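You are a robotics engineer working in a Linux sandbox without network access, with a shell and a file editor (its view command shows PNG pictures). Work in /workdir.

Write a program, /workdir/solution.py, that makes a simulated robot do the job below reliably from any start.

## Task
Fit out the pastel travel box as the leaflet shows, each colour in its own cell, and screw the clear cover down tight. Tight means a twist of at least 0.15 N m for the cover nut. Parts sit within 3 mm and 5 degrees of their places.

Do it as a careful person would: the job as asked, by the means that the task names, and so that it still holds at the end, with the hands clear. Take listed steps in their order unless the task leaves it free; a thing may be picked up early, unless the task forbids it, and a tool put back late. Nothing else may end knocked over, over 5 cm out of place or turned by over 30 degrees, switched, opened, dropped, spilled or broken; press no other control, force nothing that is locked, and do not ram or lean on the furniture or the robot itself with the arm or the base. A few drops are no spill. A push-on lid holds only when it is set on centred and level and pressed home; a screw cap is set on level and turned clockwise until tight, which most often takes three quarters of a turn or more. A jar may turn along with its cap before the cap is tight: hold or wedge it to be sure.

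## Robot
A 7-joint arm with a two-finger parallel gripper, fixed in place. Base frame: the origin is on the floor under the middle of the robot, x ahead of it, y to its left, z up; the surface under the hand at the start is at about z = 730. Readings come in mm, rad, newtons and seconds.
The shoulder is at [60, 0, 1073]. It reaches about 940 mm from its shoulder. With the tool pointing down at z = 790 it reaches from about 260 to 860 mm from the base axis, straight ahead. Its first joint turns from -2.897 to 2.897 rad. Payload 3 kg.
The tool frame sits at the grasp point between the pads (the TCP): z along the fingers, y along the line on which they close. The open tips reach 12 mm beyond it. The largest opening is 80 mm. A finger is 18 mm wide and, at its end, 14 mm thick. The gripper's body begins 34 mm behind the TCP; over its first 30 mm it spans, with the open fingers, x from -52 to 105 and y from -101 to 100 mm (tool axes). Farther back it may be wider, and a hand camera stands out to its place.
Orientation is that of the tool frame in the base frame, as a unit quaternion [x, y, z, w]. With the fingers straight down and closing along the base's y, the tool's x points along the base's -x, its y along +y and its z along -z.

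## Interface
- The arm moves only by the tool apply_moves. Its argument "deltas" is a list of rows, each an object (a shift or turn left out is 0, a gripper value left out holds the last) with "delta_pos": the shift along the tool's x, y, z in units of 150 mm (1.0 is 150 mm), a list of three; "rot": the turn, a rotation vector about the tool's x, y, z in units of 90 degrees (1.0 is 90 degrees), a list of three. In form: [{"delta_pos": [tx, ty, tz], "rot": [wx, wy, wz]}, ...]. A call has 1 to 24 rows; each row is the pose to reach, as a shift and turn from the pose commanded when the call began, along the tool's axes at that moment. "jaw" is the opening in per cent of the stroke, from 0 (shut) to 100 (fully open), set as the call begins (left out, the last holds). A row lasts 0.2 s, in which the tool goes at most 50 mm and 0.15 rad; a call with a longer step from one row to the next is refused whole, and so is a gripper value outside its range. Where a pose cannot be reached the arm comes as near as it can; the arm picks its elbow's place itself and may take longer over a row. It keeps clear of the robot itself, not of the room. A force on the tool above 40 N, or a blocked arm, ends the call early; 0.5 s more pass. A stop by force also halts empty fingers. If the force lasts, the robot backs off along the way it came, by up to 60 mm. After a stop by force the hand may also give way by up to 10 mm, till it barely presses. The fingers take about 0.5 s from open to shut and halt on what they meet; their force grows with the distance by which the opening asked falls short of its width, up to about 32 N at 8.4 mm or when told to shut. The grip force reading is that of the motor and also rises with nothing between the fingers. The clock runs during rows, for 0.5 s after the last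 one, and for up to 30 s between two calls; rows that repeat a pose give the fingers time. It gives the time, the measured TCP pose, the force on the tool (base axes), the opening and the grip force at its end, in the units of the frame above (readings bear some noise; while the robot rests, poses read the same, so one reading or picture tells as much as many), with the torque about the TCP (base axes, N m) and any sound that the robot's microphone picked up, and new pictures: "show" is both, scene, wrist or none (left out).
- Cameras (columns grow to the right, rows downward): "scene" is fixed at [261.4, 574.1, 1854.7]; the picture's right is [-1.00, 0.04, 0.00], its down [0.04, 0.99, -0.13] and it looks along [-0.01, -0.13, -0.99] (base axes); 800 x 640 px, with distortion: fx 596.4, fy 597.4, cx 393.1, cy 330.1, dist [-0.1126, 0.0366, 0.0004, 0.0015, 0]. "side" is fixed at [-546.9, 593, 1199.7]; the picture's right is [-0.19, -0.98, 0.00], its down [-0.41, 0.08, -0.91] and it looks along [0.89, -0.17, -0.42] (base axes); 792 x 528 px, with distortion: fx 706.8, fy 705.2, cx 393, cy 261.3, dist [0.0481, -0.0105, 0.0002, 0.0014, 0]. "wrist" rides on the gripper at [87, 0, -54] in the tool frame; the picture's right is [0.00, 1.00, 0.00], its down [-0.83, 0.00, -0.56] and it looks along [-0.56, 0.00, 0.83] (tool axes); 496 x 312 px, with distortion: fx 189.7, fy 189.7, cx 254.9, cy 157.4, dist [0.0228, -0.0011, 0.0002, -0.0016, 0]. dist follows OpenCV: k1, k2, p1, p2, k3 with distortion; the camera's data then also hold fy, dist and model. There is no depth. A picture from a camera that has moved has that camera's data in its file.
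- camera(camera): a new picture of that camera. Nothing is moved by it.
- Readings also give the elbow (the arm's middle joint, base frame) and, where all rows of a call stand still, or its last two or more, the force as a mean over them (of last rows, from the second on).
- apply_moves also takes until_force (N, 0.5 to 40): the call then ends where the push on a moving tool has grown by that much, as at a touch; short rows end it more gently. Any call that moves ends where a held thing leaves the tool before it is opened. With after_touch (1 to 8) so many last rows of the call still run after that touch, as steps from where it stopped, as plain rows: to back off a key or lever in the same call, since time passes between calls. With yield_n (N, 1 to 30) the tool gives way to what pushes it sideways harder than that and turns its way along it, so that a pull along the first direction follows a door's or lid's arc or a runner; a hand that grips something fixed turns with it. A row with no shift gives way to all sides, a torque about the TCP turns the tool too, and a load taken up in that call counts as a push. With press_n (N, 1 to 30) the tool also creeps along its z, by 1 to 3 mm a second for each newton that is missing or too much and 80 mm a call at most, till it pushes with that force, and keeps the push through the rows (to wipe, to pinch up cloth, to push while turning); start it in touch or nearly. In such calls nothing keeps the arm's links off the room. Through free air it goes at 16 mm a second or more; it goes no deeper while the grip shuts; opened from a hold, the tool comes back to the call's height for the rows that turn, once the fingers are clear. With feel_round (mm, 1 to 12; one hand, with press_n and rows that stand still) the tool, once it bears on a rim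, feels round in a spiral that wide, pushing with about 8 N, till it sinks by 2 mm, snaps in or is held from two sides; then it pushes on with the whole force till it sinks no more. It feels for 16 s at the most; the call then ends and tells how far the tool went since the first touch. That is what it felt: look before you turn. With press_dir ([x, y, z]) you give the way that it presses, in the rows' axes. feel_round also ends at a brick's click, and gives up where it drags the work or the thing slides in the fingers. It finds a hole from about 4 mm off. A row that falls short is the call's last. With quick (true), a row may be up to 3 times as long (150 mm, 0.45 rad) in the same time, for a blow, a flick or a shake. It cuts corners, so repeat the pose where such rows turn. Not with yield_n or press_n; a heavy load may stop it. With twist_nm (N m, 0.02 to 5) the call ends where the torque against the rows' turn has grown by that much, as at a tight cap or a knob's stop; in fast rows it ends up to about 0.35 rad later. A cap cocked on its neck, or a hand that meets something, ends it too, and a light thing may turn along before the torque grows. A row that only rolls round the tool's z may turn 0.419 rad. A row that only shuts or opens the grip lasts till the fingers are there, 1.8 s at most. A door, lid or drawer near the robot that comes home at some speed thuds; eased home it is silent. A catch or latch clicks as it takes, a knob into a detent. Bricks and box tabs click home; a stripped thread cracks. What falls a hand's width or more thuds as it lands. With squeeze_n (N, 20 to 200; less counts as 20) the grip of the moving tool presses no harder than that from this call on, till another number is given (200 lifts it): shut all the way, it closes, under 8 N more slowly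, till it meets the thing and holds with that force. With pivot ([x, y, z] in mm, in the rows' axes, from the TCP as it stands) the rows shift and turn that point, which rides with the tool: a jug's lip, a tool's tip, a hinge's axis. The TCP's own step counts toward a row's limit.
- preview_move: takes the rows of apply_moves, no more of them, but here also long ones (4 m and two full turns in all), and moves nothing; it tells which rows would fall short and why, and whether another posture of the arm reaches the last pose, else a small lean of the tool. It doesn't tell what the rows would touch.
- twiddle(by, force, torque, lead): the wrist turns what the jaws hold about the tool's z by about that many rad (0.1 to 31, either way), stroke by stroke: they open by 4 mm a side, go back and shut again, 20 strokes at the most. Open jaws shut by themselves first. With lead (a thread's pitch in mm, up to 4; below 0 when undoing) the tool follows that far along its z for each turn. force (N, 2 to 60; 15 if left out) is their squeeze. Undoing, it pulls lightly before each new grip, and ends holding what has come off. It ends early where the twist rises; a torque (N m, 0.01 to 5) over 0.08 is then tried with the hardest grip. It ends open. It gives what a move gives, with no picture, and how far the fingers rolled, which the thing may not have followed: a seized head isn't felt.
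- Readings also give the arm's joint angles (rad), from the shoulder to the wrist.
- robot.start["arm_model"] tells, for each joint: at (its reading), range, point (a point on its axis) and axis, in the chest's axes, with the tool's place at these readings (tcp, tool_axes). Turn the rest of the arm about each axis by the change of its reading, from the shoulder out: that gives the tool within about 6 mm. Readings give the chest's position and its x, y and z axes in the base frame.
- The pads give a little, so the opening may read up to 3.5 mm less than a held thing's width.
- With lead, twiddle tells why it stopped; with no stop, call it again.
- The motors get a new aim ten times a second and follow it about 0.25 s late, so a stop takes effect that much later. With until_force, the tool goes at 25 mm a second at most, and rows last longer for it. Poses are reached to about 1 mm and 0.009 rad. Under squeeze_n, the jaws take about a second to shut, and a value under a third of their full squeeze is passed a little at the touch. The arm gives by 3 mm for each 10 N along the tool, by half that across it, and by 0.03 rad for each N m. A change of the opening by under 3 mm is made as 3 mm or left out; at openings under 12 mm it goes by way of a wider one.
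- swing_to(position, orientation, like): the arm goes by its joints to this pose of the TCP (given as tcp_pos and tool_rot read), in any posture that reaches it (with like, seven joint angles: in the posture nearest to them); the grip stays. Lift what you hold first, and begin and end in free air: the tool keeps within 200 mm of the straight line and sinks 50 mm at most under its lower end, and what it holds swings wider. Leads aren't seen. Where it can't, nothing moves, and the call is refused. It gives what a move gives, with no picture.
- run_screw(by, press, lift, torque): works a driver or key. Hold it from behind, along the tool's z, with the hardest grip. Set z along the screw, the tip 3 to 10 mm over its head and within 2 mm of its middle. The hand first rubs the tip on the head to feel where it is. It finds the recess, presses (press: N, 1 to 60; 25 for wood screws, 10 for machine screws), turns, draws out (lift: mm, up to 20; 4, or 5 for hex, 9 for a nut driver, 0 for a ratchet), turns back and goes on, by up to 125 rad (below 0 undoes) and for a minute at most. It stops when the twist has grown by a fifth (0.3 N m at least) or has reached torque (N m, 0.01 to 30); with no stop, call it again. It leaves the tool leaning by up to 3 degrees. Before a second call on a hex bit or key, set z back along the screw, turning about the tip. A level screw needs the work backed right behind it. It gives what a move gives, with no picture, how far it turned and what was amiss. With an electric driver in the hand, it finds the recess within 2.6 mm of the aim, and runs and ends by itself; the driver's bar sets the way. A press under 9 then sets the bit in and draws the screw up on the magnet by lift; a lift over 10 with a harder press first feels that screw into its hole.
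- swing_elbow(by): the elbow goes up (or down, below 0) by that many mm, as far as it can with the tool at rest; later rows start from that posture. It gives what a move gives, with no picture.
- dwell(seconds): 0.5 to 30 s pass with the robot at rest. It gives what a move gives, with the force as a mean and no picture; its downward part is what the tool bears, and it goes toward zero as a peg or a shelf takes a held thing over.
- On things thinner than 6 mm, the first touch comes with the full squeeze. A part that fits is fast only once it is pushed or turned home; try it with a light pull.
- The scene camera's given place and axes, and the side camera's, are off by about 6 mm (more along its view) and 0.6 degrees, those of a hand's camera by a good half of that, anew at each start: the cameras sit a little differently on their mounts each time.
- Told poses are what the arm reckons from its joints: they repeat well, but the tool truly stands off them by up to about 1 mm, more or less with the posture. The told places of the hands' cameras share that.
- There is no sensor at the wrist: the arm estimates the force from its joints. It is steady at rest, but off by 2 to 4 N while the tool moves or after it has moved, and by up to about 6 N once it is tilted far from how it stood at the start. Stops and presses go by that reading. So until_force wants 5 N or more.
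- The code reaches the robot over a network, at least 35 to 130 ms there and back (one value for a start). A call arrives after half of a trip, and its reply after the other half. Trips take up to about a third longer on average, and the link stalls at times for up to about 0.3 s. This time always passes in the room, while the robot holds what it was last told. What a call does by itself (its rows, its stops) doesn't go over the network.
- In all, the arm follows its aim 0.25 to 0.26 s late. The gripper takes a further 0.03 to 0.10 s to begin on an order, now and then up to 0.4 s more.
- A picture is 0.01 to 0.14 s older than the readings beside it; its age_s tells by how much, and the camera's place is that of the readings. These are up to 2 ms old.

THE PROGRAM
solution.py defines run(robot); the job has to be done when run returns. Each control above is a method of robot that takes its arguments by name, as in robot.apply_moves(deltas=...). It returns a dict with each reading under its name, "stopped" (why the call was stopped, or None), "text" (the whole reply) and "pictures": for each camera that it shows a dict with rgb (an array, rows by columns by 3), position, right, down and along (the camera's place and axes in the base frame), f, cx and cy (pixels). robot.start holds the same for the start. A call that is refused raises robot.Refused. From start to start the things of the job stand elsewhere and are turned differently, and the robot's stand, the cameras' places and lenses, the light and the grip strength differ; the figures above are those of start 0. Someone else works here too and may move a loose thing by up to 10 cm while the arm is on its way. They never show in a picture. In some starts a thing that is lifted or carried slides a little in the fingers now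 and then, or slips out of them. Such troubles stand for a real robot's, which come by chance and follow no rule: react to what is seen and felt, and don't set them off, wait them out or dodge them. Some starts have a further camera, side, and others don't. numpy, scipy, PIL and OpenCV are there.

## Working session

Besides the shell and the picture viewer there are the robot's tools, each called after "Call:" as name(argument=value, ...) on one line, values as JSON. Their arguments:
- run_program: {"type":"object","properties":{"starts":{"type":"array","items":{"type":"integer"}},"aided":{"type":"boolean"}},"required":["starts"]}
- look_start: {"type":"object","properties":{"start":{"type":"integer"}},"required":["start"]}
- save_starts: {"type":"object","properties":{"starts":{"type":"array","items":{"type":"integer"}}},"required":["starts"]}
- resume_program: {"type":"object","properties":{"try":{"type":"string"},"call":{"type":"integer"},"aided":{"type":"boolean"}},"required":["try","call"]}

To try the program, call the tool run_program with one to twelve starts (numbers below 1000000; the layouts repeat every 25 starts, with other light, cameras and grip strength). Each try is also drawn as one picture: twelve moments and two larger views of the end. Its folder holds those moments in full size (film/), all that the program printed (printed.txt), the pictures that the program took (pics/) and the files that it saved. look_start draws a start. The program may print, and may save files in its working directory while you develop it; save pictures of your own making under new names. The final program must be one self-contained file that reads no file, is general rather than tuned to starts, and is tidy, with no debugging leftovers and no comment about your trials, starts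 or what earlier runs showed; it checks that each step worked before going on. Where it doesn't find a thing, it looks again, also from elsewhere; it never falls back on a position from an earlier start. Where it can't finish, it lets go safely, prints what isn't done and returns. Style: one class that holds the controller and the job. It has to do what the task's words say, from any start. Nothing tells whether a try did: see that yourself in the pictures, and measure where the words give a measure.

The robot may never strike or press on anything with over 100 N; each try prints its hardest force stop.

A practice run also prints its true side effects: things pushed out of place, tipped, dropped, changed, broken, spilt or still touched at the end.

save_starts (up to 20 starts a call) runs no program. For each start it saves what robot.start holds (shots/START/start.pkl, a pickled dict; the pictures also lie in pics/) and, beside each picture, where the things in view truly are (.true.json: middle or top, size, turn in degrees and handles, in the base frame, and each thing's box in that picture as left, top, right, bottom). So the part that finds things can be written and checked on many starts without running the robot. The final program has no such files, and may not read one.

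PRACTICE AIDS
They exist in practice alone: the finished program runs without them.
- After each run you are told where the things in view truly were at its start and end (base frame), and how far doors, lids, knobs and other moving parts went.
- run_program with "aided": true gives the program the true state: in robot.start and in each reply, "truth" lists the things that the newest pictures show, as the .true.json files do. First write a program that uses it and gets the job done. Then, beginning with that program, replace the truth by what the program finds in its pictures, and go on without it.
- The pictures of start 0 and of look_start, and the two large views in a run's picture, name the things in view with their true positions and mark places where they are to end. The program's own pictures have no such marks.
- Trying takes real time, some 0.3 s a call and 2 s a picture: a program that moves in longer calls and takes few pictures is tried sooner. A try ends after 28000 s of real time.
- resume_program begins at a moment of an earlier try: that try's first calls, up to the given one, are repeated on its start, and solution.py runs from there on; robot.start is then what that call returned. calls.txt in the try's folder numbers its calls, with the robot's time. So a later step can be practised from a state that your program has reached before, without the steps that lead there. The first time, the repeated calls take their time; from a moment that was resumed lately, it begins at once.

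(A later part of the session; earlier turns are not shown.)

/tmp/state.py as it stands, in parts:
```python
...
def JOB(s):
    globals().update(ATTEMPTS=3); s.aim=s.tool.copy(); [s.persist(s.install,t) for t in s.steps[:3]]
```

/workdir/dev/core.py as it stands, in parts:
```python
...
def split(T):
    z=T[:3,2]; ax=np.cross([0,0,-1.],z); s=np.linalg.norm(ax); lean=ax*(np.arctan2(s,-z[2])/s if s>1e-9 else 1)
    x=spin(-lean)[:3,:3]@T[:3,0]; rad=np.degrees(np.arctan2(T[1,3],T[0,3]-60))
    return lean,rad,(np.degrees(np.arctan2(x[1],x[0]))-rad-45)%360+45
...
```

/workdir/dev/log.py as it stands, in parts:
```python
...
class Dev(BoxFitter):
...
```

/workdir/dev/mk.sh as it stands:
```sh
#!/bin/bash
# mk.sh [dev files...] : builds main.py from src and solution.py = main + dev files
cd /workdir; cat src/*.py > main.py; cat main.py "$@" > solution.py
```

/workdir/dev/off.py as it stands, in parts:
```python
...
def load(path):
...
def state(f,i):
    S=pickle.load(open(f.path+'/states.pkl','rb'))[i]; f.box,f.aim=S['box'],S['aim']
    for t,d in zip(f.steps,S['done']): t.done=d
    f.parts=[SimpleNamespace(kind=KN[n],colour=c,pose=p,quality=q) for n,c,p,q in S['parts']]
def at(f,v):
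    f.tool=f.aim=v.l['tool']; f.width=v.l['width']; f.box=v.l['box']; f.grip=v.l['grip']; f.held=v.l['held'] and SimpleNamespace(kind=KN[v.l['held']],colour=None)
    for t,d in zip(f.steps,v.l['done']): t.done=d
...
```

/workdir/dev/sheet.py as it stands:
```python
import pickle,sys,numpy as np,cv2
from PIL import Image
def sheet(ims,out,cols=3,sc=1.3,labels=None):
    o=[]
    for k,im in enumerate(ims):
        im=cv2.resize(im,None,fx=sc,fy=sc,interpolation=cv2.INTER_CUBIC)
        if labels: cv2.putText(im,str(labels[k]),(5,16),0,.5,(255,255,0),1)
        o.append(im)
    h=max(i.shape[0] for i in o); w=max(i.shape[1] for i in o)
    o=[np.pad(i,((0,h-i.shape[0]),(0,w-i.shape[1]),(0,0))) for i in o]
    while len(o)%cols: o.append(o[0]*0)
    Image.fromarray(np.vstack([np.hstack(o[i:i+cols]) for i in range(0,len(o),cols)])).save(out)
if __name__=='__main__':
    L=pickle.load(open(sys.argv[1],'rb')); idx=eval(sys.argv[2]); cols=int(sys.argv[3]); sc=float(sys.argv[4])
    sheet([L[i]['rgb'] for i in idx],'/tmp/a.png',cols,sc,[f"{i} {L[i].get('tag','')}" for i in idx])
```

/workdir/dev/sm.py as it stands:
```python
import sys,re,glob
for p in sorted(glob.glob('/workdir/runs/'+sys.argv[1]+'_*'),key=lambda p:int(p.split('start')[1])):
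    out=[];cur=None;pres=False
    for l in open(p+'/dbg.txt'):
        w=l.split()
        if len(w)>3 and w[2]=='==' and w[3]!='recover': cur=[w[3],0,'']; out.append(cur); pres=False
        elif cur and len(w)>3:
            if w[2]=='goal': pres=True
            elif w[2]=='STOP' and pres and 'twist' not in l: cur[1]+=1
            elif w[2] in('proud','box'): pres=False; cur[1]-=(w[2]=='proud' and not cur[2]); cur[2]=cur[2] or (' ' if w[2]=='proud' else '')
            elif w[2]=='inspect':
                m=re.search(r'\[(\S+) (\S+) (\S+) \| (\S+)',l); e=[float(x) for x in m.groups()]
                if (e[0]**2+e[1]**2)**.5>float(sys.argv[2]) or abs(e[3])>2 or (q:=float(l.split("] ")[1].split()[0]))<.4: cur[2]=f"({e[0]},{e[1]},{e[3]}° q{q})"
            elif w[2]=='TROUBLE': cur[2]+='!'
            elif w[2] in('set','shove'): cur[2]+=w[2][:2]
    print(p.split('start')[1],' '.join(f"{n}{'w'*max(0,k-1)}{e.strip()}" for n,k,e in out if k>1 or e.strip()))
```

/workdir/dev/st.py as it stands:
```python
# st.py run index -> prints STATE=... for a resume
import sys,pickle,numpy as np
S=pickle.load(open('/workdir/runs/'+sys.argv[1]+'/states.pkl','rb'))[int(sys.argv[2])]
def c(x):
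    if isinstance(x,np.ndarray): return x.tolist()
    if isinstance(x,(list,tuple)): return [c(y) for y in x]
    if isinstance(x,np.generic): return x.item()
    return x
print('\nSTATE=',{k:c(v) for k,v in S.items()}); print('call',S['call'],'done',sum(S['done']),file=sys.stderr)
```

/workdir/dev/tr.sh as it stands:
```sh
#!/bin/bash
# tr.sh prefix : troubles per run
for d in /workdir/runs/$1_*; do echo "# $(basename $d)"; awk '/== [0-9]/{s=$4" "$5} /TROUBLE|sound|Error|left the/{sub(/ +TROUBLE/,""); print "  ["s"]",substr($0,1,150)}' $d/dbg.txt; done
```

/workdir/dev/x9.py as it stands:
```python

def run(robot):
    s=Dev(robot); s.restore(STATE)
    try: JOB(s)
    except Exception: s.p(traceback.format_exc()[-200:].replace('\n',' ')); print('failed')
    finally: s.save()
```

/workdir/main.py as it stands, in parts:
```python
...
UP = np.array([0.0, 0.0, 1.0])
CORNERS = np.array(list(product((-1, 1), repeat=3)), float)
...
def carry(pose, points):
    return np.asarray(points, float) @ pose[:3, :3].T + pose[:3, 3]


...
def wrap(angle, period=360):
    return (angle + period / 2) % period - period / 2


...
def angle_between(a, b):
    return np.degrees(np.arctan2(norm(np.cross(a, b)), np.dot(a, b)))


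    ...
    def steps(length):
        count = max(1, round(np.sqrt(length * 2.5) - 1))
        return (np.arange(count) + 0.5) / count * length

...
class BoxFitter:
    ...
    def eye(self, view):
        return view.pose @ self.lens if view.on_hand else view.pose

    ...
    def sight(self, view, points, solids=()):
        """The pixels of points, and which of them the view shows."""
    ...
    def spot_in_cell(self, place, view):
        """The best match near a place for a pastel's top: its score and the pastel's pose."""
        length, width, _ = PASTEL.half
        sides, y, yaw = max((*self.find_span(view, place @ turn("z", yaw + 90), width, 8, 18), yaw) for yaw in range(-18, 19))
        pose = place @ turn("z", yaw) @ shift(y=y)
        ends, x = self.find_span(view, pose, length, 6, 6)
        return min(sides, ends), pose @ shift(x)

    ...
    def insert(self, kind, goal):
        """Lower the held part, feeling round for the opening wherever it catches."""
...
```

```bash
cd /workdir; ls runs/072_start216; dev/tr.sh 072; python dev/sm.py 072 1.5; grep -n "inspect\|== \|wrench\|regain\|box \[" runs/072_start216/dbg.txt | sed 's/^\([0-9]*\):.\{12\}/\1 /' | awk '/== 16/{f=1} f' | cut -c1-150 | head -120
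```

```text
calls.txt
dbg.txt
film
film.png
log.pkl
pics
printed.txt
solution.py
states.pkl
# 072_start213
# 072_start214
# 072_start215
# 072_start216
  [4 long]  181  329.2    STOP [45.8 -87.1 85.5 | -0.2 p0.2 r0.4 v] F [-0.7 -0.6 -0.7] w 0.0 stopped in row 3: the held thing left the tool; the commanded pose i
  [4 long]  181  329.2 the way was cut short (stopped in row 3: the held thing left the tool; the commanded pose is now the measured one)
  [4 long]  262  482.1 the long divider does not go in
# 072_start217
  [17 cover]  527  792.7 the cover does not go in
# 072_start218
# 072_start219
  [18 nut]  509  671.9    STOP [320.1 -20.7 83.3 | -88.8 p0.0 r-0.1 v] F [-0.  -1.7 -1.3] w 0.0 stopped in row 3: the held thing left the tool; the commanded pos
  [18 nut]  509  671.9 the way was cut short (stopped in row 3: the held thing left the tool; the commanded pose is now the measured one)
# 072_start220
# 072_start221
# 072_start222
  [1 short]  127  241.3 the short divider does not go in
  [1 short]  214  411.1 the short divider does not go in
# 072_start223
  [18 nut]  510  763.8    STOP [287.5 32.1 86.0 | -87.6 p-9.8 r-0.2 v] F [ 0.6 -1.   0.9] w 0.0 stopped in row 3: the held thing left the tool; the commanded pos
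  [18 nut]  510  763.8 the way was cut short (stopped in row 3: the held thing left the tool; the commanded pose is now the measured one)
# 072_start224
213 2w 6(-1.7,-0.3,1.0° q0.82) 10se 14se 17w
214 3w 8(-1.5,-0.5,-1.0° q0.72) 11se 14(-1.5,-0.5,0.0° q0.84) 16(1.0,0.5,0.0° q0.39)
215 1w 14(1.0,1.2,-0.0° q0.78) 16(-0.2,0.2,-0.0° q0.33) 19se
216 4! 4wwwww!se 4w 14(-0.0,0.5,2.0° q0.31) 15(1.5,0.5,0.0° q0.31) 16(-0.0,0.5,1.0° q0.33) 19w
217 7(-1.5,-0.5,0.0° q0.64) 10se 12(-1.7,0.5,-1.0° q0.77) 14(-1.0,0.2,-0.0° q0.3) 16(-1.0,0.8,-1.0° q0.24) 17wwwww!se 18se
218 10(-2.0,-0.8,0.0° q0.52) 16(0.5,0.5,0.0° q0.38)
219 12se 14(1.5,1.0,-1.0° q0.44) 16(0.5,0.0,-0.0° q0.37) 18!
220 12se 14se 16(-0.5,-0.2,0.0° q0.3)
221 6(2.0,-0.8,0.0° q0.78) 14(0.5,0.3,1.0° q0.33) 16(0.7,-0.2,0.0° q0.38) 18sese 19w
222 1wwwww!se 1wwwww!se 3w 14(-0.5,0.8,0.0° q0.35) 16(1.5,0.5,-1.0° q0.48) 17w
223 11(2.0,0.2,0.0° q0.78) 13(2.5,-0.2,-0.0° q0.66) 14(-1.0,0.3,0.0° q0.34) 16(1.3,-0.0,0.0° q0.36) 18!
224 14(-2.2,0.0,-0.0° q0.94) 16(-2.0,-0.2,0.0° q0.71) 17www
305  == 16 black real 1468
309    box [174] [-0.6 0.0 0.0 | 0.1 p0.0 r0.0] 0.67 0.67 
311    box [175] [0.1 0.1 0.0 | 0.1 p0.0 r0.0] 0.65 0.66 
314    box [176] [-0.1 -0.1 0.0 | 0.0 p0.0 r0.0] 0.69 0.72 
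315    inspect 176 [-0.7 0.0 0.0 | -1.0 p0.0 r0.0] 0.43 black
316  box [177] [0.5 0.3 0.0 | -0.2 p0.0 r0.0] 0.58 0.61 
317  inspect 177 [-0.3 -0.2 0.0 | -1.0 p0.0 r0.0] 0.76 yellow
318  box [178] [-0.5 -0.3 0.0 | -0.0 p0.0 r0.0] 0.58 0.59 
319  inspect 178 [-0.2 0.3 0.0 | -1.0 p0.0 r0.0] 0.75 orange
320  box [179] [-0.2 -0.0 0.0 | 0.0 p0.0 r0.0] 0.64 0.67 
321  inspect 179 [0.3 -0.2 0.0 | 1.0 p0.0 r0.0] 0.67 red
322  box [180] [0.1 0.2 0.0 | 0.1 p0.0 r0.0] 0.68 0.68 
323  inspect 180 [-0.2 0.2 0.0 | 0.0 p0.0 r0.0] 0.53 pink
324  box [181] [0.2 -0.1 0.0 | -0.1 p0.0 r0.0] 0.6 0.63 
325  inspect 181 [0.2 -0.0 0.0 | 0.0 p0.0 r0.0] 0.58 green
326  box [182] [0.3 -0.0 0.0 | 0.1 p0.0 r0.0] 0.58 0.59 
327  inspect 182 [0.5 -0.5 0.0 | -2.0 p0.0 r0.0] 0.76 teal
328  box [183] [-0.4 0.1 0.0 | 0.0 p0.0 r0.0] 0.62 0.63 
329  inspect 183 [-0.7 -0.0 0.0 | -0.0 p0.0 r0.0] 0.68 blue
330  box [184] [-0.1 -0.1 0.0 | 0.1 p0.0 r0.0] 0.66 0.65 
331  inspect 184 [1.0 0.0 0.0 | -0.0 p0.0 r0.0] 0.57 purple
332  box [185] [0.7 -0.0 0.0 | -0.1 p0.0 r0.0] 0.61 0.63 
333  inspect 185 [0.2 -0.8 0.0 | 0.0 p0.0 r0.0] 0.62 white
334  box [186] [-0.6 0.4 0.0 | 0.1 p0.0 r0.0] 0.63 0.65 
335  inspect 186 [-0.0 0.5 0.0 | 1.0 p0.0 r0.0] 0.33 grey
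336  box [187] [0.3 -0.4 0.0 | 0.1 p0.0 r0.0] 0.64 0.65 
337  inspect 187 [-1.0 0.5 0.0 | -1.0 p0.0 r0.0] 0.48 brown
338  box [188] [-0.3 -0.0 0.0 | -0.0 p0.0 r0.0] 0.68 0.7 
339  inspect 188 [-0.7 0.0 0.0 | -1.0 p0.0 r0.0] 0.47 black
340  == 17 cover real 1526
344    box [191] [0.3 0.1 0.0 | -0.1 p0.0 r0.0] 0.6 0.6 
346    box [192] [0.0 -0.1 0.0 | -0.0 p0.0 r0.0] 0.55 0.51 
350    box [193] [0.1 0.0 0.0 | 0.0 p0.0 r0.0] 0.58 0.6 
351    inspect 193 [-0.3 0.5 0.2 | 0.1 p0.0 r-0.0] 0.67 
352  == 18 nut real 1552
356    box [196] [0.1 -0.1 0.0 | 0.0 p0.0 r0.0] 0.6 0.58 
358    box [197] [-0.2 0.0 0.0 | 0.0 p0.0 r0.0] 0.53 0.53 
362    box [198] [-0.1 0.0 0.0 | -0.1 p0.0 r0.0] 0.56 0.53 
363    wrench False [143.6 0.0 55.4 | 71.9 p-0.2 r0.1 v] 23.3 23.3 23.3 23.3 23.3 23.3 23.3 23.3 23.3 23.3 23.3 23.3 23.3 23.3 23.3 23.3 23.3 23.3 23.
364    wrench False [144.2 0.5 54.9 | 72.3 p0.1 r0.2 v] 23.3 23.3 23.3 23.2 23.2 23.2 23.2 23.2 23.2 23.2 23.2 23.2 23.2 23.2 23.2 23.2 23.2 23.2 23.2
365    wrench False [144.1 0.0 53.9 | 71.8 p0.0 r0.1 v] 23.2 23.2 23.2 23.2 23.2 23.2 23.2 23.2 23.2 23.2 23.2 23.2 23.2 23.2 23.2 23.2 23.2 23.2 23.2
366    wrench False [144.0 0.4 53.6 | 72.0 p0.2 r0.1 v] 23.2 23.2 23.2 23.2 23.2 23.2 23.2 23.2 23.2 23.2 23.2 23.2 23.2 23.2 23.2 23.2 23.2 23.2 23.2
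367    wrench False [143.9 -0.2 51.7 | 71.9 p0.1 r0.2 v] 23.2 23.2 23.2 23.2 23.2 23.2 23.2 23.2 23.2 23.2 23.2 23.2 23.2 23.2 23.2 23.2 23.2 23.2 23.
368    box [199] [-0.5 -0.4 0.0 | -0.2 p0.0 r0.0] 0.58 0.56 
369    wrench False [144.3 -0.5 51.3 | 72.1 p0.2 r-0.3 v] 23.2 23.2 23.2 23.2 23.2 23.2 23.2 23.2 23.2 23.2 23.2 23.2 23.2 23.2 23.2 23.2 23.2 23.2 23
370    wrench False [143.9 0.2 50.6 | 72.1 p0.2 r0.1 v] 23.2 23.2 23.2 23.2 23.2 23.2 23.2 23.2 23.2 23.2 23.2 23.2 23.2 23.2 23.2 23.2 23.2 23.2 23.2
371    wrench False [144.0 0.3 49.9 | 72.4 p0.2 r-0.0 v] 23.2 23.2 23.2 23.2 23.2 23.2 23.2 23.2 23.2 23.2 23.2 23.2 23.2 23.2 23.2 23.2 23.2 23.2 23.
372    wrench True [143.8 -0.1 48.9 | 72.2 p0.2 r-0.1 v] 23.2 23.2 23.3 24.3 j7 -2.9 -2.2 F [0.4 0.8 1.3]
373    box [200] [0.1 -0.1 0.0 | -0.2 p0.0 r0.0] 0.57 0.52 
374    box [201] [0.1 -0.2 0.0 | -0.0 p0.0 r0.0] 0.56 0.56 
375    inspect 201 [0.1 -0.4 0.0 | 0.1 p-0.0 r0.0] 0.52 
376  == 19 nut real 1859
380    box [204] [-0.4 -0.2 0.0 | -0.1 p0.0 r0.0] 0.53 0.51 
382    box [205] [0.1 0.2 0.0 | 0.1 p0.0 r0.0] 0.48 0.45 
387    box [206] [-0.2 -0.2 0.0 | -0.0 p0.0 r0.0] 0.53 0.52 
388    wrench False [-144.1 -0.3 55.2 | 102.7 p0.1 r0.0 v] 24.7 24.7 24.7 24.7 24.7 24.7 24.7 24.7 24.7 24.7 24.7 24.7 24.7 24.7 24.7 24.7 24.7 24.7 2
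389    wrench False [-143.3 -0.4 54.2 | 103.2 p0.2 r0.0 v] 24.7 24.7 24.7 24.7 24.7 24.7 24.7 24.7 24.7 24.7 24.7 24.7 24.7 24.7 24.7 24.7 24.7 24.7 2
390    wrench False [-144.0 0.1 53.7 | 103.0 p0.2 r-0.1 v] 24.7 24.7 24.7 24.7 24.7 24.7 24.7 24.7 24.7 24.7 24.7 24.7 24.7 24.7 24.7 24.7 24.7 24.7 2
391    wrench False [-143.8 0.1 52.8 | 103.0 p-0.2 r-0.0 v] 24.7 24.7 24.7 24.7 24.7 24.7 24.7 24.7 24.7 24.7 24.6 24.6 24.6 24.6 24.6 24.6 24.6 24.6 
392    wrench False [-143.7 -0.3 51.9 | 103.0 p-0.0 r0.2 v] 24.6 24.6 24.6 24.6 24.6 24.6 24.6 24.6 24.6 24.6 24.6 24.6 24.6 24.6 24.6 24.6 24.6 24.6 
393    box [207] [-0.1 -0.5 0.0 | 0.2 p0.0 r0.0] 0.55 0.54 
394    wrench False [-144.8 -0.1 51.1 | 102.7 p0.0 r0.0 v] 24.6 24.6 24.6 24.6 24.6 24.6 24.6 24.6 24.6 24.6 24.6 24.6 24.6 24.6 24.6 24.6 24.6 24.6 2
395    wrench False [-144.6 0.2 50.1 | 102.4 p-0.2 r0.1 v] 24.6 24.6 24.6 24.6 24.6 24.6 24.6 24.6 24.6 24.5 24.5 24.5 24.5 24.5 24.5 24.5 24.5 24.5 2
396    wrench False [-143.5 -0.2 48.8 | 102.7 p-0.3 r0.2 v] 24.5 24.5 24.5 24.5 24.5 24.5 24.5 24.5 24.5 24.5 24.5 24.5 24.5 24.5 24.5 24.5 24.5 24.4 
397    wrench True [-144.0 -0.5 48.7 | 103.0 p0.1 r0.1 v] 24.4 24.4 24.9 24.3 23.3 24.3 24.9 j7 -2.8 -1.5 F [1.  1.1 1.5]
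398    box [208] [-0.4 -0.7 0.0 | 0.1 p0.0 r0.0] 0.54 0.51 
399    box [209] [0.3 0.3 0.0 | 0.0 p0.0 r0.0] 0.5 0.5 
400    inspect 209 [-0.1 0.5 -0.1 | 0.0 p-0.0 r-0.0] 0.53 
401  == recover
```

```bash
cd /workdir; dev/mk.sh; cat > /tmp/v4.py <<'E'
import sys; sys.path.insert(0,'/workdir/dev')
from off import *
f,V=load(sys.argv[1]); n0=int(sys.argv[2])
for v in V[n0:]:
    at(f,v); out=[]
    for st in f.steps[5:17]:
        place=f.box@st.place
        if f.sight(v,carry(place,CORNERS*(34,14,9)))[1].all() and angle_between(f.eye(v)[:3,3]-place[:3,3],UP)<42:
            sc,p=f.spot_in_cell(place,v); e=inv(place)@p
            if sc>.35: out.append(f"{st.colour[:4]} {e[0,3]:.1f},{e[1,3]:.1f}")
    print(v.n,v.tag,v.l['held'],' | '.join(out))
E
python /tmp/v4.py 072_start216 186; sed -n '340,352p' runs/072_start216/dbg.txt | cut -c1-150
```

```text
186 inspect None oran -0.2,0.3 | teal 0.0,-0.5 | brow -1.3,1.0
187 inspect None red 0.5,-1.0 | blue -0.5,-0.8 | brow -0.8,-0.0
188 inspect None pink -0.5,0.2 | purp 0.8,0.0 | blac -1.0,0.0
189 take None 
190 take None 
191 present cover pink 0.3,-0.0
192 present cover oran 0.0,0.2 | pink 0.3,-0.2
193 inspect None yell 0.3,-0.8 | pink 0.0,0.0 | whit 0.2,-0.8
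194 take None 
195 take None 
196 present nut 
197 present nut 
198 present None 
199 present None 
200 present None 
201 inspect None red 1.0,-0.8 | pink 0.2,-0.5
202 take None 
203 take None 
204 present nut whit 0.2,-1.0
205 present nut whit 0.7,-0.5
206 present None 
207 present None yell 0.3,-1.0
208 present None yell 0.2,-1.0
209 inspect None yell 0.8,-0.2 | oran 0.8,0.5 | gree 0.8,0.0 | whit 1.5,-0.5
 613  987.0  == 17 cover real 1526
 616  994.4    locate [189]  [282.7 0.3 2.7 | 90.0 p-0.0 r0.0] 0.71
 618  996.3    locate [189, 190]  [282.6 0.3 2.8 | 89.9 p-0.0 r0.0] 0.71
 622 1002.0    take [282.7 0.3 21.7 | -8.0 p-0.0 r0.0 v] gap 9.7 cost 0.1 direct True t 0.0 w 21.5 [0.7 -0.0 19.1 | -98.0 p-0.0 r0.0 v]
 625 1007.3    box [191] [0.3 0.1 0.0 | -0.1 p0.0 r0.0] 0.6 0.6 
 625 1007.3    grip 191 [0.2 0.1 18.8 | -98.1 p0.3 r-0.2 v] 0.52 0.59 1.3
 627 1008.8    box [192] [0.0 -0.1 0.0 | -0.0 p0.0 r0.0] 0.55 0.51 
 627 1008.8    grip 192 [-0.1 0.1 18.3 | -98.0 p0.4 r-0.3 v] 0.57 0.6 1.1
 628 1009.9    goal [0.0 0.0 50.3 | 82.0 p0.2 r-0.4 v] off [0.4 -0.2 -23.8 | 0.1 p0.1 r0.1]
 629 1012.1    STOP [-0.4 0.4 51.6 | 82.0 p0.3 r-0.4 v] F [-0.7  1.2 -1.7] w 21.6 stopped in row 7: the force on the tool changed by as much as was as
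 633 1016.2    box [193] [0.1 0.0 0.0 | 0.0 p0.0 r0.0] 0.58 0.6 
 633 1016.2    inspect 193 [-0.3 0.5 0.2 | 0.1 p0.0 r-0.0] 0.67 
 633 1016.2  == 18 nut real 1552
```

```bash
cd /workdir; ls runs/072_start216/film | head -20; tail -12 runs/072_start216/calls.txt | cut -c1-150; python - <<'E'
import cv2,glob
from PIL import Image
im=Image.open('/workdir/runs/072_start216/film.png'); print(im.size)
E
```

```text
00_0s.png
01_36s.png
02_71s.png
03_153s.png
04_245s.png
05_342s.png
06_514s.png
07_716s.png
08_980s.png
09_1145s.png
10_1338s.png
11_1487s.png
1040 1472.0 s apply_moves
1041 1472.8 s apply_moves
1042 1473.6 s apply_moves
1043 1474.8 s apply_moves
1044 1476.1 s apply_moves
1045 1479.5 s apply_moves
1046 1479.6 s camera
1047 1481.3 s apply_moves
1048 1481.5 s camera
1049 1482.8 s apply_moves
1050 1484.4 s apply_moves
1051 1487.1 s apply_moves
(1280, 1000)
```

View /workdir/runs/072_start216/film.png

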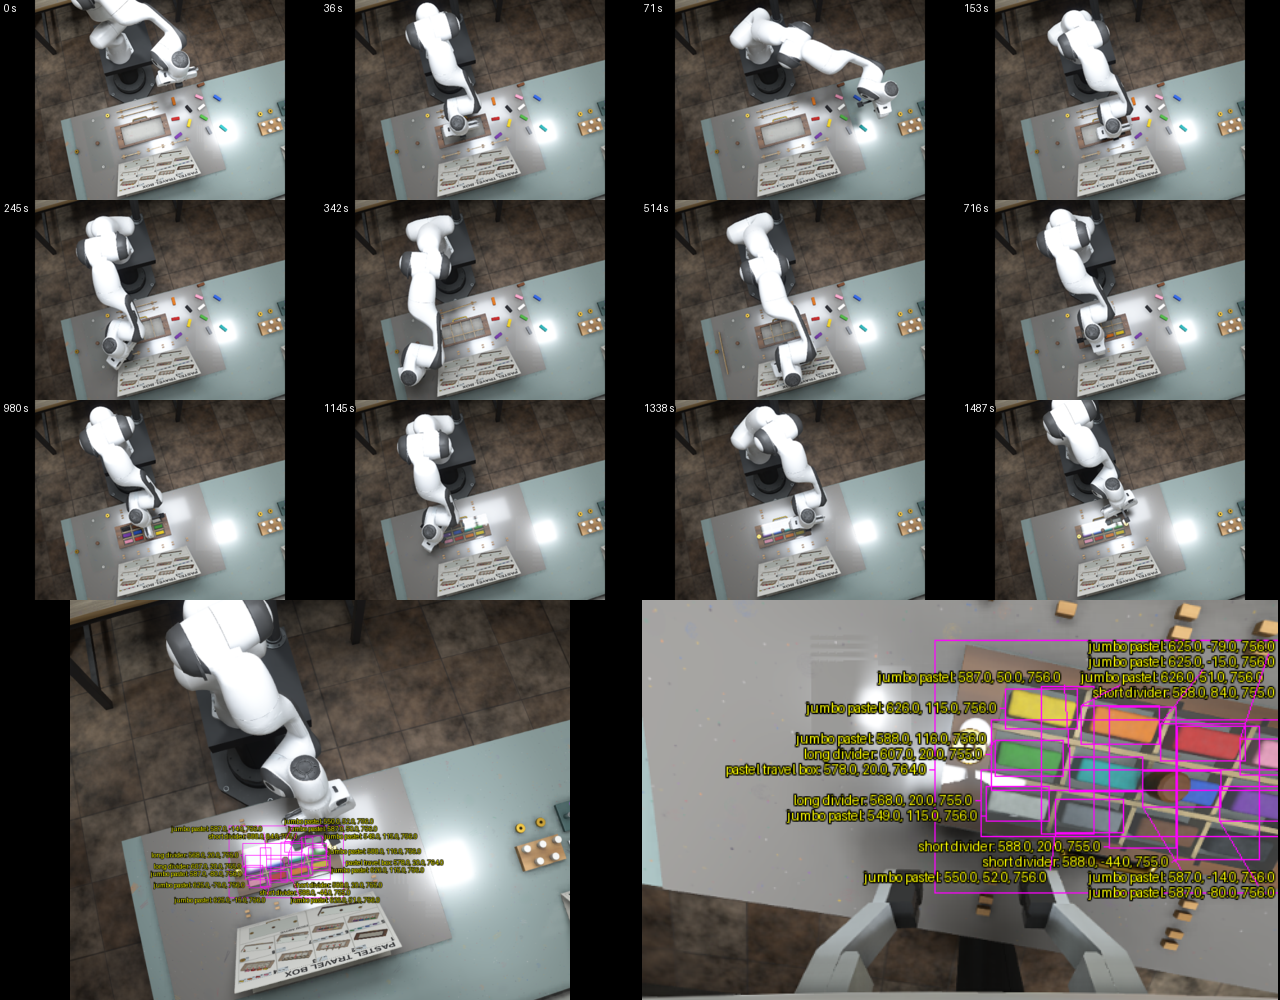

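```bash
cd /workdir; cat > dev/te.py <<'E'
# te.py: lines "start: dividers (3 short, 2 long) ; pastels" as x y pairs -> pastel errors in the dividers' frame
import sys,numpy as np
for l in sys.stdin:
    if ':' not in l: continue
    n,r=l.split(':'); d,p=(np.array(s.split(),float).reshape(-1,2) for s in r.split(';'))
    c=d.mean(0); ex=p[3]-p[0]+p[7]-p[4]; ex/=np.linalg.norm(ex); s=d[:3]-c; a=s[np.argmax(s@ex)]-s[np.argmin(s@ex)]
    ex=ex+a/np.linalg.norm(a)*.5; ex/=np.linalg.norm(ex); ey=np.array([-ex[1],ex[0]])
    e=np.c_[(p-c)@ex,(p-c)@ey]-[(x,y) for y in (38,0,-38) for x in (-96,-32,32,96)][:len(p)]
    print(n,'max %.1f'%np.linalg.norm(e,axis=1).max(),' '.join('%.1f,%.1f'%tuple(v) for v in e))
E
python dev/te.py <<'E'
213: 592 437 546 482 500 527 533 468 559 496; 504 576 549 532 596 487 641 441 477 550 524 504 569 459 615 414 452 521 497 477
214: 394 401 348 446 303 491 335 432 362 459; 307 540 352 494 398 450 444 404 280 513 327 467 371 423 416 378 253 487 298 442
215: 424 398 469 353 514 307 455 339 482 366; 427 447 473 402 519 355 564 311 401 421 445 375 492 329 537 284 375 393 420 347
216: 588 84 588 20 588 -44 568 20 607 20; 626 115 626 51 625 -15 625 -79 588 116 587 50 587 -14 587 -80 549 115 550 52
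217: 588 387 543 433 498 478 529 419 556 446; 502 528 547 482 591 438 637 391 475 501 520 455 566 410 612 363 448 475 492 430
218: 552 -138 551 -10 552 -74 533 -75 570 -74; 589 23 590 -41 589 -107 591 -170 551 23 552 -40 552 -105 553 -171 513 23 513 -42
219: 587 57 587 121 587 185 568 120 606 120; 625 215 625 151 625 88 625 24 587 215 587 152 587 87 586 24 549 215 550 152
220: 537 315 494 362 452 410 480 349 508 375; 459 457 500 411 544 363 586 316 430 434 473 385 516 338 559 291 402 409 444 360
221: 510 390 465 436 554 345 496 377 523 403; 471 485 515 438 560 392 604 347 443 458 488 412 532 368 576 322 416 432 461 387
222: 492 423 538 378 447 469 479 409 506 436; 452 518 497 472 542 427 587 382 424 491 470 445 515 400 560 356 397 465 443 420
223: 469 437 515 392 560 347 502 378 528 405; 473 485 519 440 565 395 610 350 447 459 493 415 539 369 584 323 421 432 466 387
224: 432 355 385 399 479 311 419 341 445 369; 389 448 434 405 481 361 528 318 363 420 409 377 455 333 502 289 337 392 383 349
E
grep -h "wrench True" runs/072_*/dbg.txt runs/049_*/dbg.txt | sed 's/.*wrench True \[\([-0-9.]*\) [^]]*\]/\1/; s/ j7.*//' | awk '{printf "%s: n=%d ",$1,NF-1; for(i=(NF>9?NF-7:2);i<=NF;i++) printf "%s ",$i; print ""}' | head -50
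```

```text
213 max 1.6 0.2,-0.4 -0.9,-0.2 0.2,0.6 0.5,-0.6 -0.9,0.1 0.9,0.3 0.5,-0.3 0.9,-0.1 1.6,-0.1 0.6,0.1
214 max 1.9 0.3,-0.3 0.6,-1.2 0.3,-0.1 1.3,-0.4 0.1,-0.4 1.9,-0.0 0.1,-0.3 -0.3,-0.6 -0.8,0.1 -1.1,-0.2
215 max 1.9 -0.4,-1.0 -0.0,-0.2 1.7,-0.7 0.7,0.1 -0.3,0.2 -0.7,-1.1 1.1,-0.2 0.7,-0.1 1.2,0.1 1.5,-0.5
216 max 4.0 0.9,-0.1 0.9,0.1 2.9,-0.7 2.9,-0.5 -0.0,-0.1 2.0,-0.9 2.0,-0.7 4.0,-0.5 1.1,-1.1 0.1,0.1
217 max 2.2 -0.5,0.1 -0.2,-0.3 -1.9,0.1 -0.2,-0.3 -0.3,-0.1 0.0,-0.5 0.4,0.6 2.1,0.3 -0.8,0.4 -1.9,0.1
218 max 2.3 -0.8,0.3 -0.8,0.7 1.2,-0.9 0.2,0.5 -1.2,0.3 -2.2,0.7 -1.2,0.1 0.8,0.5 -1.6,0.3 -0.6,-0.3
219 max 1.7 1.5,-0.2 1.5,-0.1 0.5,0.1 0.5,0.2 1.6,-0.2 0.6,-0.1 1.6,0.1 0.6,-0.8 1.7,-0.2 0.7,0.9
220 max 2.1 2.0,-0.8 -0.4,-1.1 0.7,-0.4 -0.3,-0.6 -0.3,0.3 0.9,-0.5 0.6,0.0 0.3,0.6 -0.4,0.7 0.1,-0.8
221 max 2.0 1.1,0.5 1.5,-0.8 1.9,-0.6 0.8,-0.5 1.0,-0.4 1.3,-0.3 -0.5,0.6 -0.8,0.0 0.8,0.1 0.4,0.9
222 max 1.2 0.3,0.6 0.6,-0.1 0.2,-0.1 -0.1,-0.1 -0.4,-0.3 0.6,-0.3 0.2,-0.3 -0.8,0.4 -1.2,0.2 -0.8,0.9
223 max 1.6 0.7,-1.1 1.1,-0.8 1.4,-0.4 1.1,-0.8 0.5,0.1 0.2,1.2 1.2,0.8 1.6,-0.3 1.0,0.6 0.7,0.3
224 max 1.4 1.0,0.4 -0.7,-0.2 -0.4,-0.1 -0.7,0.7 1.2,0.2 0.2,0.3 -0.2,-0.3 0.2,-0.3 1.4,-0.0 0.4,0.1
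143.9: n=4 23.2 23.2 23.2 24.3 
-143.8: n=7 24.3 24.3 24.7 24.3 23.2 23.6 24.7 
144.2: n=5 23.2 23.2 23.2 23.2 24.8 
-143.7: n=4 23.2 23.2 23.6 24.8 
144.2: n=5 23.0 23.0 23.0 23.4 24.5 
-143.5: n=4 23.0 23.0 23.4 24.8 
143.8: n=4 23.2 23.2 23.3 24.3 
-144.0: n=7 24.4 24.4 24.9 24.3 23.3 24.3 24.9 
143.8: n=7 24.8 24.8 24.8 24.0 23.2 24.0 24.8 
-144.2: n=7 24.8 24.8 24.8 23.2 23.2 24.0 24.8 
143.8: n=5 23.2 23.2 23.2 24.2 24.8 
-143.8: n=6 23.2 23.2 23.2 23.2 23.7 24.8 
144.1: n=6 23.2 23.2 23.2 23.2 23.8 25.0 
-143.4: n=6 23.2 23.2 23.2 23.2 23.8 25.0 
143.6: n=4 23.4 23.4 23.4 24.8 
-143.8: n=5 23.4 23.4 23.4 23.4 24.5 
144.4: n=5 23.4 23.4 23.4 23.9 25.0 
-143.9: n=4 23.4 23.4 23.9 25.0 
144.3: n=5 23.0 23.0 23.0 23.2 24.2 
-143.8: n=7 24.8 24.8 24.8 23.5 23.0 23.8 24.8 
144.2: n=3 23.5 23.5 24.8 
-143.8: n=5 23.5 23.5 23.5 23.8 25.2 
144.0: n=4 23.2 23.2 23.4 24.9 
-143.5: n=5 23.2 23.2 23.2 24.1 24.9 
143.9: n=5 23.4 23.4 23.4 23.8 24.8 
-143.8: n=4 23.4 23.4 23.4 24.8 
143.9: n=6 23.1 23.1 23.1 23.1 24.1 24.7 
-144.4: n=5 23.1 23.1 23.1 23.8 24.7 
144.3: n=5 23.2 23.2 23.2 23.2 24.4 
-143.8: n=5 23.2 23.2 23.2 23.9 24.8 
144.1: n=7 24.3 23.1 23.1 23.1 23.1 24.0 24.6 
-144.4: n=5 23.1 23.1 23.1 23.4 24.6 
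144.0: n=5 23.3 23.3 23.4 24.1 25.0 
-143.9: n=5 23.3 23.3 23.4 23.8 25.0 
143.8: n=5 23.1 23.1 23.4 23.4 24.8 
-143.6: n=6 23.1 23.1 23.1 23.4 23.8 24.8 
144.5: n=5 23.2 23.2 23.2 23.6 25.1 
-144.1: n=4 23.2 23.2 23.2 24.3 
144.4: n=6 25.1 25.1 23.8 23.5 24.0 25.1 
-144.1: n=4 23.5 23.5 24.0 25.1 
144.1: n=7 24.7 24.7 24.7 23.6 23.2 23.8 24.7 
-144.0: n=5 23.0 23.0 23.0 23.6 24.7 
144.8: n=4 23.3 23.3 23.3 24.7 
-144.7: n=4 23.3 23.3 23.8 25.0 
144.2: n=5 23.4 23.4 23.4 23.7 24.9 
-143.6: n=5 23.4 23.4 23.4 23.4 24.9 
144.0: n=4 23.2 23.3 23.8 25.0 
-144.1: n=4 23.2 23.3 23.3 24.6 
```

```bash
cd /workdir; python - <<'E'
import pickle
S=pickle.load(open('/workdir/runs/072_start216/states.pkl','rb')); print([(i,s['call'],sum(s['done'])) for i,s in enumerate(S)][-4:])
D=pickle.load(open('/workdir/runs/071_start5/log.pkl','rb')); print(D['log'][-1]['truth'][:2])
E
cat > dev/watch.py <<'E'

def watch(s,tag):
    T=s.robot.camera(camera='scene')['truth']; s.calls+=1
    B=[t for t in T if 'box' in t['name']]; D=[t for t in T if 'divider' in t['name']]
    P=sorted(np.array(carry(inv(s.box),t['centre'])).tolist() for t in T if 'pastel'==t['name'][-6:])
    b=carry(inv(s.box),B[0]['centre'])+(0,10,0) if B else np.zeros(3)
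    s.p('W',tag,'box',b,B and B[0].get('turn',B[0].get('yaw')),' '.join('%.0f:%.1f'%(np.round((p[0]-32)/64)*64+32,wrap(p[0]-b[0]-32,64)) for p in P))
_w=Dev.wrench
def wrench(s,w):
    r=_w(s,w); watch(s,'wrench'); return r
Dev.wrench=wrench
E
cat > dev/rs2.sh <<'E'
#!/bin/bash
# rs2.sh run index 'python' extra files
cd /workdir; python dev/st.py $1 $2 > /tmp/state.py; printf 'def JOB(s):\n    %s\n' "$3" >> /tmp/state.py; dev/mk.sh dev/log.py "${@:4}" /tmp/state.py dev/x9.py; python -c "import solution"
E
chmod +x dev/rs2.sh
```

```text
[(18, 569, 16), (19, 613, 17), (20, 633, 18), (21, 838, 19)]
[{'name': 'pastel travel box', 'centre': [590.0, 62.0, 764.0], 'size': [320.0, 154.0, 50.0], 'yaw': -89.0, 'tilt': 0, 'foot_top_z': [739.0, 788.0]}, {'name': 'short divider', 'centre': [601.0, -2.0, 755.0], 'size': [118.0, 4.0, 16.0], 'yaw': -179.0, 'tilt': 0, 'foot_top_z': [747.0, 763.0]}]
```

```bash
cd /workdir; dev/rs2.sh 072_start216 20 'watch(s,"start"); [(s.persist(s.install,t),watch(s,"end")) for t in s.steps[18:]]' dev/watch.py
```

```text
call 633 done 18
```

Call:
resume_program(try="072_start216", call=633, aided=true)

```text
start 216: the program ran to its end; ended at 1480 s after 436 calls; force stops 0; side effects: none; picture: runs/073_start216/film.png
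truly, at the start (base frame, mm): pastel travel box middle [579.0, 18.0, 764.0], turned -90.0 degrees; short divider middle [708.0, 218.0, 747.0], turned -90.0 degrees; short divider middle [707.0, 66.0, 747.0], turned -90.0 degrees; short divider middle [707.0, -86.0, 747.0], turned -90.0 degrees; long divider middle [434.0, 19.0, 747.0], turned -90.0 degrees; long divider middle [470.0, 19.0, 747.0], turned -90.0 degrees; jumbo pastel middle [617.0, 302.0, 748.0], turned -31.0 degrees; jumbo pastel middle [461.0, 249.0, 748.0], turned 178.0 degrees; jumbo pastel middle [570.0, 229.0, 748.0], turned -96.0 degrees; jumbo pastel middle [479.0, 409.0, 748.0], turned -129.0 degrees; jumbo pastel middle [610.0, 398.0, 748.0], turned -136.0 degrees; jumbo pastel middle [704.0, 496.0, 739.0], turned 35.0 degrees; jumbo pastel middle [513.0, 521.0, 739.0], turned 40.0 degrees; jumbo pastel middle [673.0, 217.0, 748.0], turned -67.0 degrees; jumbo pastel middle [544.0, 403.0, 748.0], turned -67.0 degrees; jumbo pastel middle [693.0, 405.0, 748.0], turned -168.0 degrees
truly, at the end (base frame, mm): pastel travel box middle [578.0, 18.0, 764.0], turned -90.0 degrees; short divider middle [588.0, 82.0, 755.0], turned 180.0 degrees; short divider middle [588.0, 18.0, 755.0], turned 180.0 degrees; short divider middle [587.0, -46.0, 755.0], turned 0.0 degrees; long divider middle [568.0, 18.0, 755.0], turned -90.0 degrees; long divider middle [606.0, 18.0, 755.0], turned -90.0 degrees; jumbo pastel middle [626.0, 114.0, 756.0], turned -90.0 degrees; jumbo pastel middle [626.0, 50.0, 756.0], turned 89.0 degrees; jumbo pastel middle [625.0, -15.0, 756.0], turned -90.0 degrees; jumbo pastel middle [625.0, -78.0, 756.0], turned 89.0 degrees; jumbo pastel middle [588.0, 114.0,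 756.0], turned -90.0 degrees; jumbo pastel middle [587.0, 49.0, 756.0], turned 89.0 degrees; jumbo pastel middle [587.0, -14.0, 756.0], turned -90.0 degrees; jumbo pastel middle [587.0, -79.0, 756.0], turned -90.0 degrees; jumbo pastel middle [549.0, 114.0, 756.0], turned -90.0 degrees; jumbo pastel middle [550.0, 51.0, 756.0], turned 90.0 degrees
```

```bash
cd /workdir; d=$(ls -d runs/* | tail -1); grep " W \|wrench True\|TROUBLE" $d/dbg.txt | cut -c13-200
```

```text
 W start box [ 0.4  1.2 26.4] -90.0 -96:-0.1 -96:-0.0 -96:0.1 -32:-0.1 -32:-0.0 -32:0.1 32:-1.0 32:-0.1 96:-0.1 96:1.0
   W wrench box [ 0.5  0.1 26.4] -90.0 -96:-0.2 -96:-0.1 -96:0.1 -32:-0.9 -32:-0.2 -32:-0.0 32:-1.0 32:0.8 96:-0.2 96:1.0
   W wrench box [-0.5  1.1 26.4] -90.0 -96:0.8 -96:1.0 -96:1.1 -32:0.1 -32:0.8 -32:1.0 32:-0.0 32:1.8 96:0.8 96:2.0
   W wrench box [-0.5  1.1 26.4] -90.0 -96:0.8 -96:1.0 -96:1.1 -32:0.1 -32:0.8 -32:1.0 32:-0.0 32:0.8 96:0.8 96:2.0
   W wrench box [-0.5  1.1 26.4] -90.0 -96:-0.0 -96:0.8 -96:1.1 -32:0.1 -32:0.8 -32:1.0 32:-0.0 32:0.8 96:-0.2 96:1.0
   W wrench box [ 0.5  0.1 26.4] -90.0 -96:-0.2 -96:-0.1 -96:0.1 -32:-0.9 -32:-0.2 -32:-0.0 32:-1.0 32:-0.2 96:-1.2 96:-0.0
   W wrench box [-1.4  0.8 26.4] -91.0 -96:-0.1 -96:0.2 -96:0.7 -32:0.2 -32:0.7 -32:0.9 32:-0.1 32:0.7 96:-0.3 96:0.9
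   W wrench box [ 0.6  0.9 26.4] -91.0 -96:-0.3 -96:-0.1 -96:0.2 -32:-0.8 -32:-0.3 -32:-0.1 32:-1.1 32:-0.3 96:-1.3 96:-0.1
   W wrench box [ 0.6  0.9 26.4] -91.0 -96:-0.3 -96:-0.1 -96:0.2 -32:-0.8 -32:-0.3 -32:-0.1 32:-1.1 32:-0.3 96:-1.3 96:-0.1
   wrench True [144.1 -0.2 49.3 | 72.1 p0.1 r-0.0 v] 23.2 23.2 23.3 24.3 j7 -2.9 -2.2 F [ 0.3 -0.2  0. ]
   W wrench box [ 0.6  0.9 26.4] -91.0 -96:-0.3 -96:-0.1 -96:0.2 -32:-0.8 -32:-0.3 -32:-0.1 32:-1.1 32:-0.3 96:-1.3 96:-0.1
 W end box [ 0.4  1.4 26.4] -91.0 -96:-0.6 -96:-0.1 -96:0.3 -32:-0.7 -32:-0.6 -32:-0.1 32:-1.1 32:-0.6 96:-1.6 96:-0.1
   W wrench box [-1.4  0.5 26.4] -91.0 -96:0.3 -96:0.8 -96:1.4 -32:0.3 -32:0.4 -32:0.9 32:-0.2 32:0.3 96:-0.7 96:0.9
   W wrench box [-0.4  0.5 26.4] -91.0 -96:-0.2 -96:0.3 -96:1.4 -32:-0.7 -32:0.4 -32:1.9 32:-0.2 32:0.3 96:0.3 96:1.9
   W wrench box [-0.4  0.5 26.4] -91.0 -96:-0.2 -96:0.3 -96:1.4 -32:-0.7 -32:0.4 -32:1.9 32:-0.2 32:1.3 96:0.3 96:1.9
   W wrench box [-0.5  1.5 26.4] -91.0 -96:0.3 -96:0.9 -96:1.4 -32:0.3 -32:0.4 -32:1.9 32:-0.1 32:1.3 96:0.3 96:1.9
   W wrench box [ 0.6  0.5 26.4] -91.0 -96:-0.7 -96:-0.1 -96:0.4 -32:-0.7 -32:-0.6 -32:0.9 32:-0.2 32:0.3 96:-0.7 96:0.9
   W wrench box [-0.6  1.  26.4] -90.0 -96:-0.1 -96:0.6 -96:1.3 -32:-0.4 -32:0.3 -32:1.9 32:-0.1 32:0.6 96:-0.4 96:1.9
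   W wrench box [ 0.4  1.  26.4] -90.0 -96:-0.4 -96:-0.1 -96:0.3 -32:-0.7 -32:-0.4 -32:0.9 32:-0.1 32:0.6 96:-0.4 96:0.9
   W wrench box [ 0.4  1.  26.4] -90.0 -96:-0.4 -96:-0.1 -96:0.3 -32:-1.4 -32:-0.7 -32:0.9 32:-0.1 32:0.6 96:-0.4 96:0.9
   wrench True [-144.2 -0.3 49.0 | 102.7 p0.1 r-0.1 v] 24.5 24.5 24.9 24.2 23.3 24.3 24.8 j7 -2.8 -1.5 F [0.5 0.4 0.5]
   W wrench box [ 0.4  1.  26.4] -90.0 -96:-0.4 -96:-0.1 -96:0.3 -32:-0.7 -32:-0.4 -32:0.9 32:-0.1 32:0.6 96:-0.4 96:0.9
 W end box [ 0.2  1.3 26.4] -90.0 -96:-0.3 -96:-0.1 -96:0.2 -32:-0.8 -32:-0.3 -32:0.9 32:-0.1 32:0.7 96:-0.3 96:0.9
```

```bash
cd /workdir; sed -i 's/<42:/<float(sys.argv[3]):/; s/if sc>.35/if sc>.2/' /tmp/v4.py; python /tmp/v4.py 072_start216 193 70;  sed -n '376,401p' runs/072_start216/dbg.txt | cut -c1-170
```

```text
193 inspect None yell 0.3,-0.8 | oran 0.2,-0.2 | red 0.5,-0.5 | pink 0.0,0.0 | gree 0.0,-0.2 | purp 1.0,-0.0 | whit 0.2,-0.8 | grey -0.3,0.2
194 take None 
195 take None 
196 present nut pink -0.8,0.2 | blue -0.5,-0.5
197 present nut 
198 present None red 0.0,-0.5 | pink -1.3,0.0
199 present None red 0.3,-1.2 | pink -0.5,-1.0
200 present None red 0.7,-0.7 | pink -0.3,-0.5
201 inspect None red 1.0,-0.8 | pink 0.2,-0.5 | blue -0.0,-0.5 | grey -1.0,0.0
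202 take None 
203 take None 
204 present nut yell -0.0,-0.7 | oran -0.2,0.0 | teal -0.0,-0.7 | whit 0.2,-1.0
205 present nut oran 0.3,0.5 | whit 0.7,-0.5
206 present None yell 0.2,-0.5 | oran 0.2,-0.0 | whit 1.3,-0.4
207 present None yell 0.3,-1.0 | oran 0.3,-0.5
208 present None yell 0.2,-1.0 | oran 0.5,-0.5
209 inspect None yell 0.8,-0.2 | oran 0.8,0.5 | gree 0.8,0.0 | teal 2.2,0.0 | whit 1.5,-0.5 | grey 1.5,0.3
 838 1243.4  == 19 nut real 1859
 841 1250.1    locate [202]  [186.5 -148.7 6.8 | 0.0 p0.0 r0.0] 0.71
 843 1252.0    locate [202, 203]  [186.2 -148.6 7.4 | 0.0 p0.0 r-0.0] 0.66
 847 1257.5    take [186.5 -148.7 15.0 | -90.0 p-0.0 r-0.0 v] gap 3.0 cost 0.0 direct True t 0.1 w 23.3 [-0.2 0.0 7.6 | -90.0 p-0.0 r0.0 v]
 849 1260.5    box [204] [-0.4 -0.2 0.0 | -0.1 p0.0 r0.0] 0.53 0.51 
 849 1260.5    grip 204 [0.6 0.4 9.0 | -90.0 p0.0 r0.3 v] 0.54 0.65 1.7
 851 1261.9    box [205] [0.1 0.2 0.0 | 0.1 p0.0 r0.0] 0.48 0.45 
 851 1261.9    grip 205 [0.4 0.5 9.4 | -90.0 p0.0 r0.6 v] 0.57 0.65 0.5
 852 1263.0    goal [-143.7 0.5 50.4 | -60.0 p-0.6 r-0.0 v] off [-0.1 0.1 -19.8 | -0.1 p-0.2 r-0.3]
 853 1264.2    STOP [-143.8 0.3 66.6 | -59.9 p-0.4 r0.2 v] F [ 0.4 -1.6  0.6] w 23.2 stopped in row 3: the force on the tool changed by as much as was asked; the commande
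 855 1270.8    STOP [-143.5 -0.1 57.8 | -59.8 p-0.6 r-0.0 v] F [0.1 1.3 0.7] w 23.2 stopped in row 4: the force on the tool changed by as much as was asked; the commanded
 859 1278.7    box [206] [-0.2 -0.2 0.0 | -0.0 p0.0 r0.0] 0.53 0.52 
 882 1304.3    wrench False [-144.1 -0.3 55.2 | 102.7 p0.1 r0.0 v] 24.7 24.7 24.7 24.7 24.7 24.7 24.7 24.7 24.7 24.7 24.7 24.7 24.7 24.7 24.7 24.7 24.7 24.7 24.7 35.7 35.
 903 1326.4    wrench False [-143.3 -0.4 54.2 | 103.2 p0.2 r0.0 v] 24.7 24.7 24.7 24.7 24.7 24.7 24.7 24.7 24.7 24.7 24.7 24.7 24.7 24.7 24.7 24.7 24.7 24.7 24.7 35.7 35.
 924 1348.6    wrench False [-144.0 0.1 53.7 | 103.0 p0.2 r-0.1 v] 24.7 24.7 24.7 24.7 24.7 24.7 24.7 24.7 24.7 24.7 24.7 24.7 24.7 24.7 24.7 24.7 24.7 24.7 24.7 35.7 35.
 945 1371.3    wrench False [-143.8 0.1 52.8 | 103.0 p-0.2 r-0.0 v] 24.7 24.7 24.7 24.7 24.7 24.7 24.7 24.7 24.7 24.7 24.6 24.6 24.6 24.6 24.6 24.6 24.6 24.6 24.6 35.6 35
 966 1394.2    wrench False [-143.7 -0.3 51.9 | 103.0 p-0.0 r0.2 v] 24.6 24.6 24.6 24.6 24.6 24.6 24.6 24.6 24.6 24.6 24.6 24.6 24.6 24.6 24.6 24.6 24.6 24.6 24.6 35.6 35
 970 1397.5    box [207] [-0.1 -0.5 0.0 | 0.2 p0.0 r0.0] 0.55 0.54 
 993 1422.4    wrench False [-144.8 -0.1 51.1 | 102.7 p0.0 r0.0 v] 24.6 24.6 24.6 24.6 24.6 24.6 24.6 24.6 24.6 24.6 24.6 24.6 24.6 24.6 24.6 24.6 24.6 24.6 24.6 35.6 35.
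1014 1445.5    wrench False [-144.6 0.2 50.1 | 102.4 p-0.2 r0.1 v] 24.6 24.6 24.6 24.6 24.6 24.6 24.6 24.6 24.6 24.5 24.5 24.5 24.5 24.5 24.5 24.5 24.5 24.5 24.5 35.5 35.
1035 1467.5    wrench False [-143.5 -0.2 48.8 | 102.7 p-0.3 r0.2 v] 24.5 24.5 24.5 24.5 24.5 24.5 24.5 24.5 24.5 24.5 24.5 24.5 24.5 24.5 24.5 24.5 24.5 24.4 24.4 36.4 36
1042 1473.6    wrench True [-144.0 -0.5 48.7 | 103.0 p0.1 r0.1 v] 24.4 24.4 24.9 24.3 23.3 24.3 24.9 j7 -2.8 -1.5 F [1.  1.1 1.5]
1046 1479.5    box [208] [-0.4 -0.7 0.0 | 0.1 p0.0 r0.0] 0.54 0.51 
1048 1481.3    box [209] [0.3 0.3 0.0 | 0.0 p0.0 r0.0] 0.5 0.5 
1048 1481.3    inspect 209 [-0.1 0.5 -0.1 | 0.0 p-0.0 r-0.0] 0.53 
1048 1481.3  == recover
```

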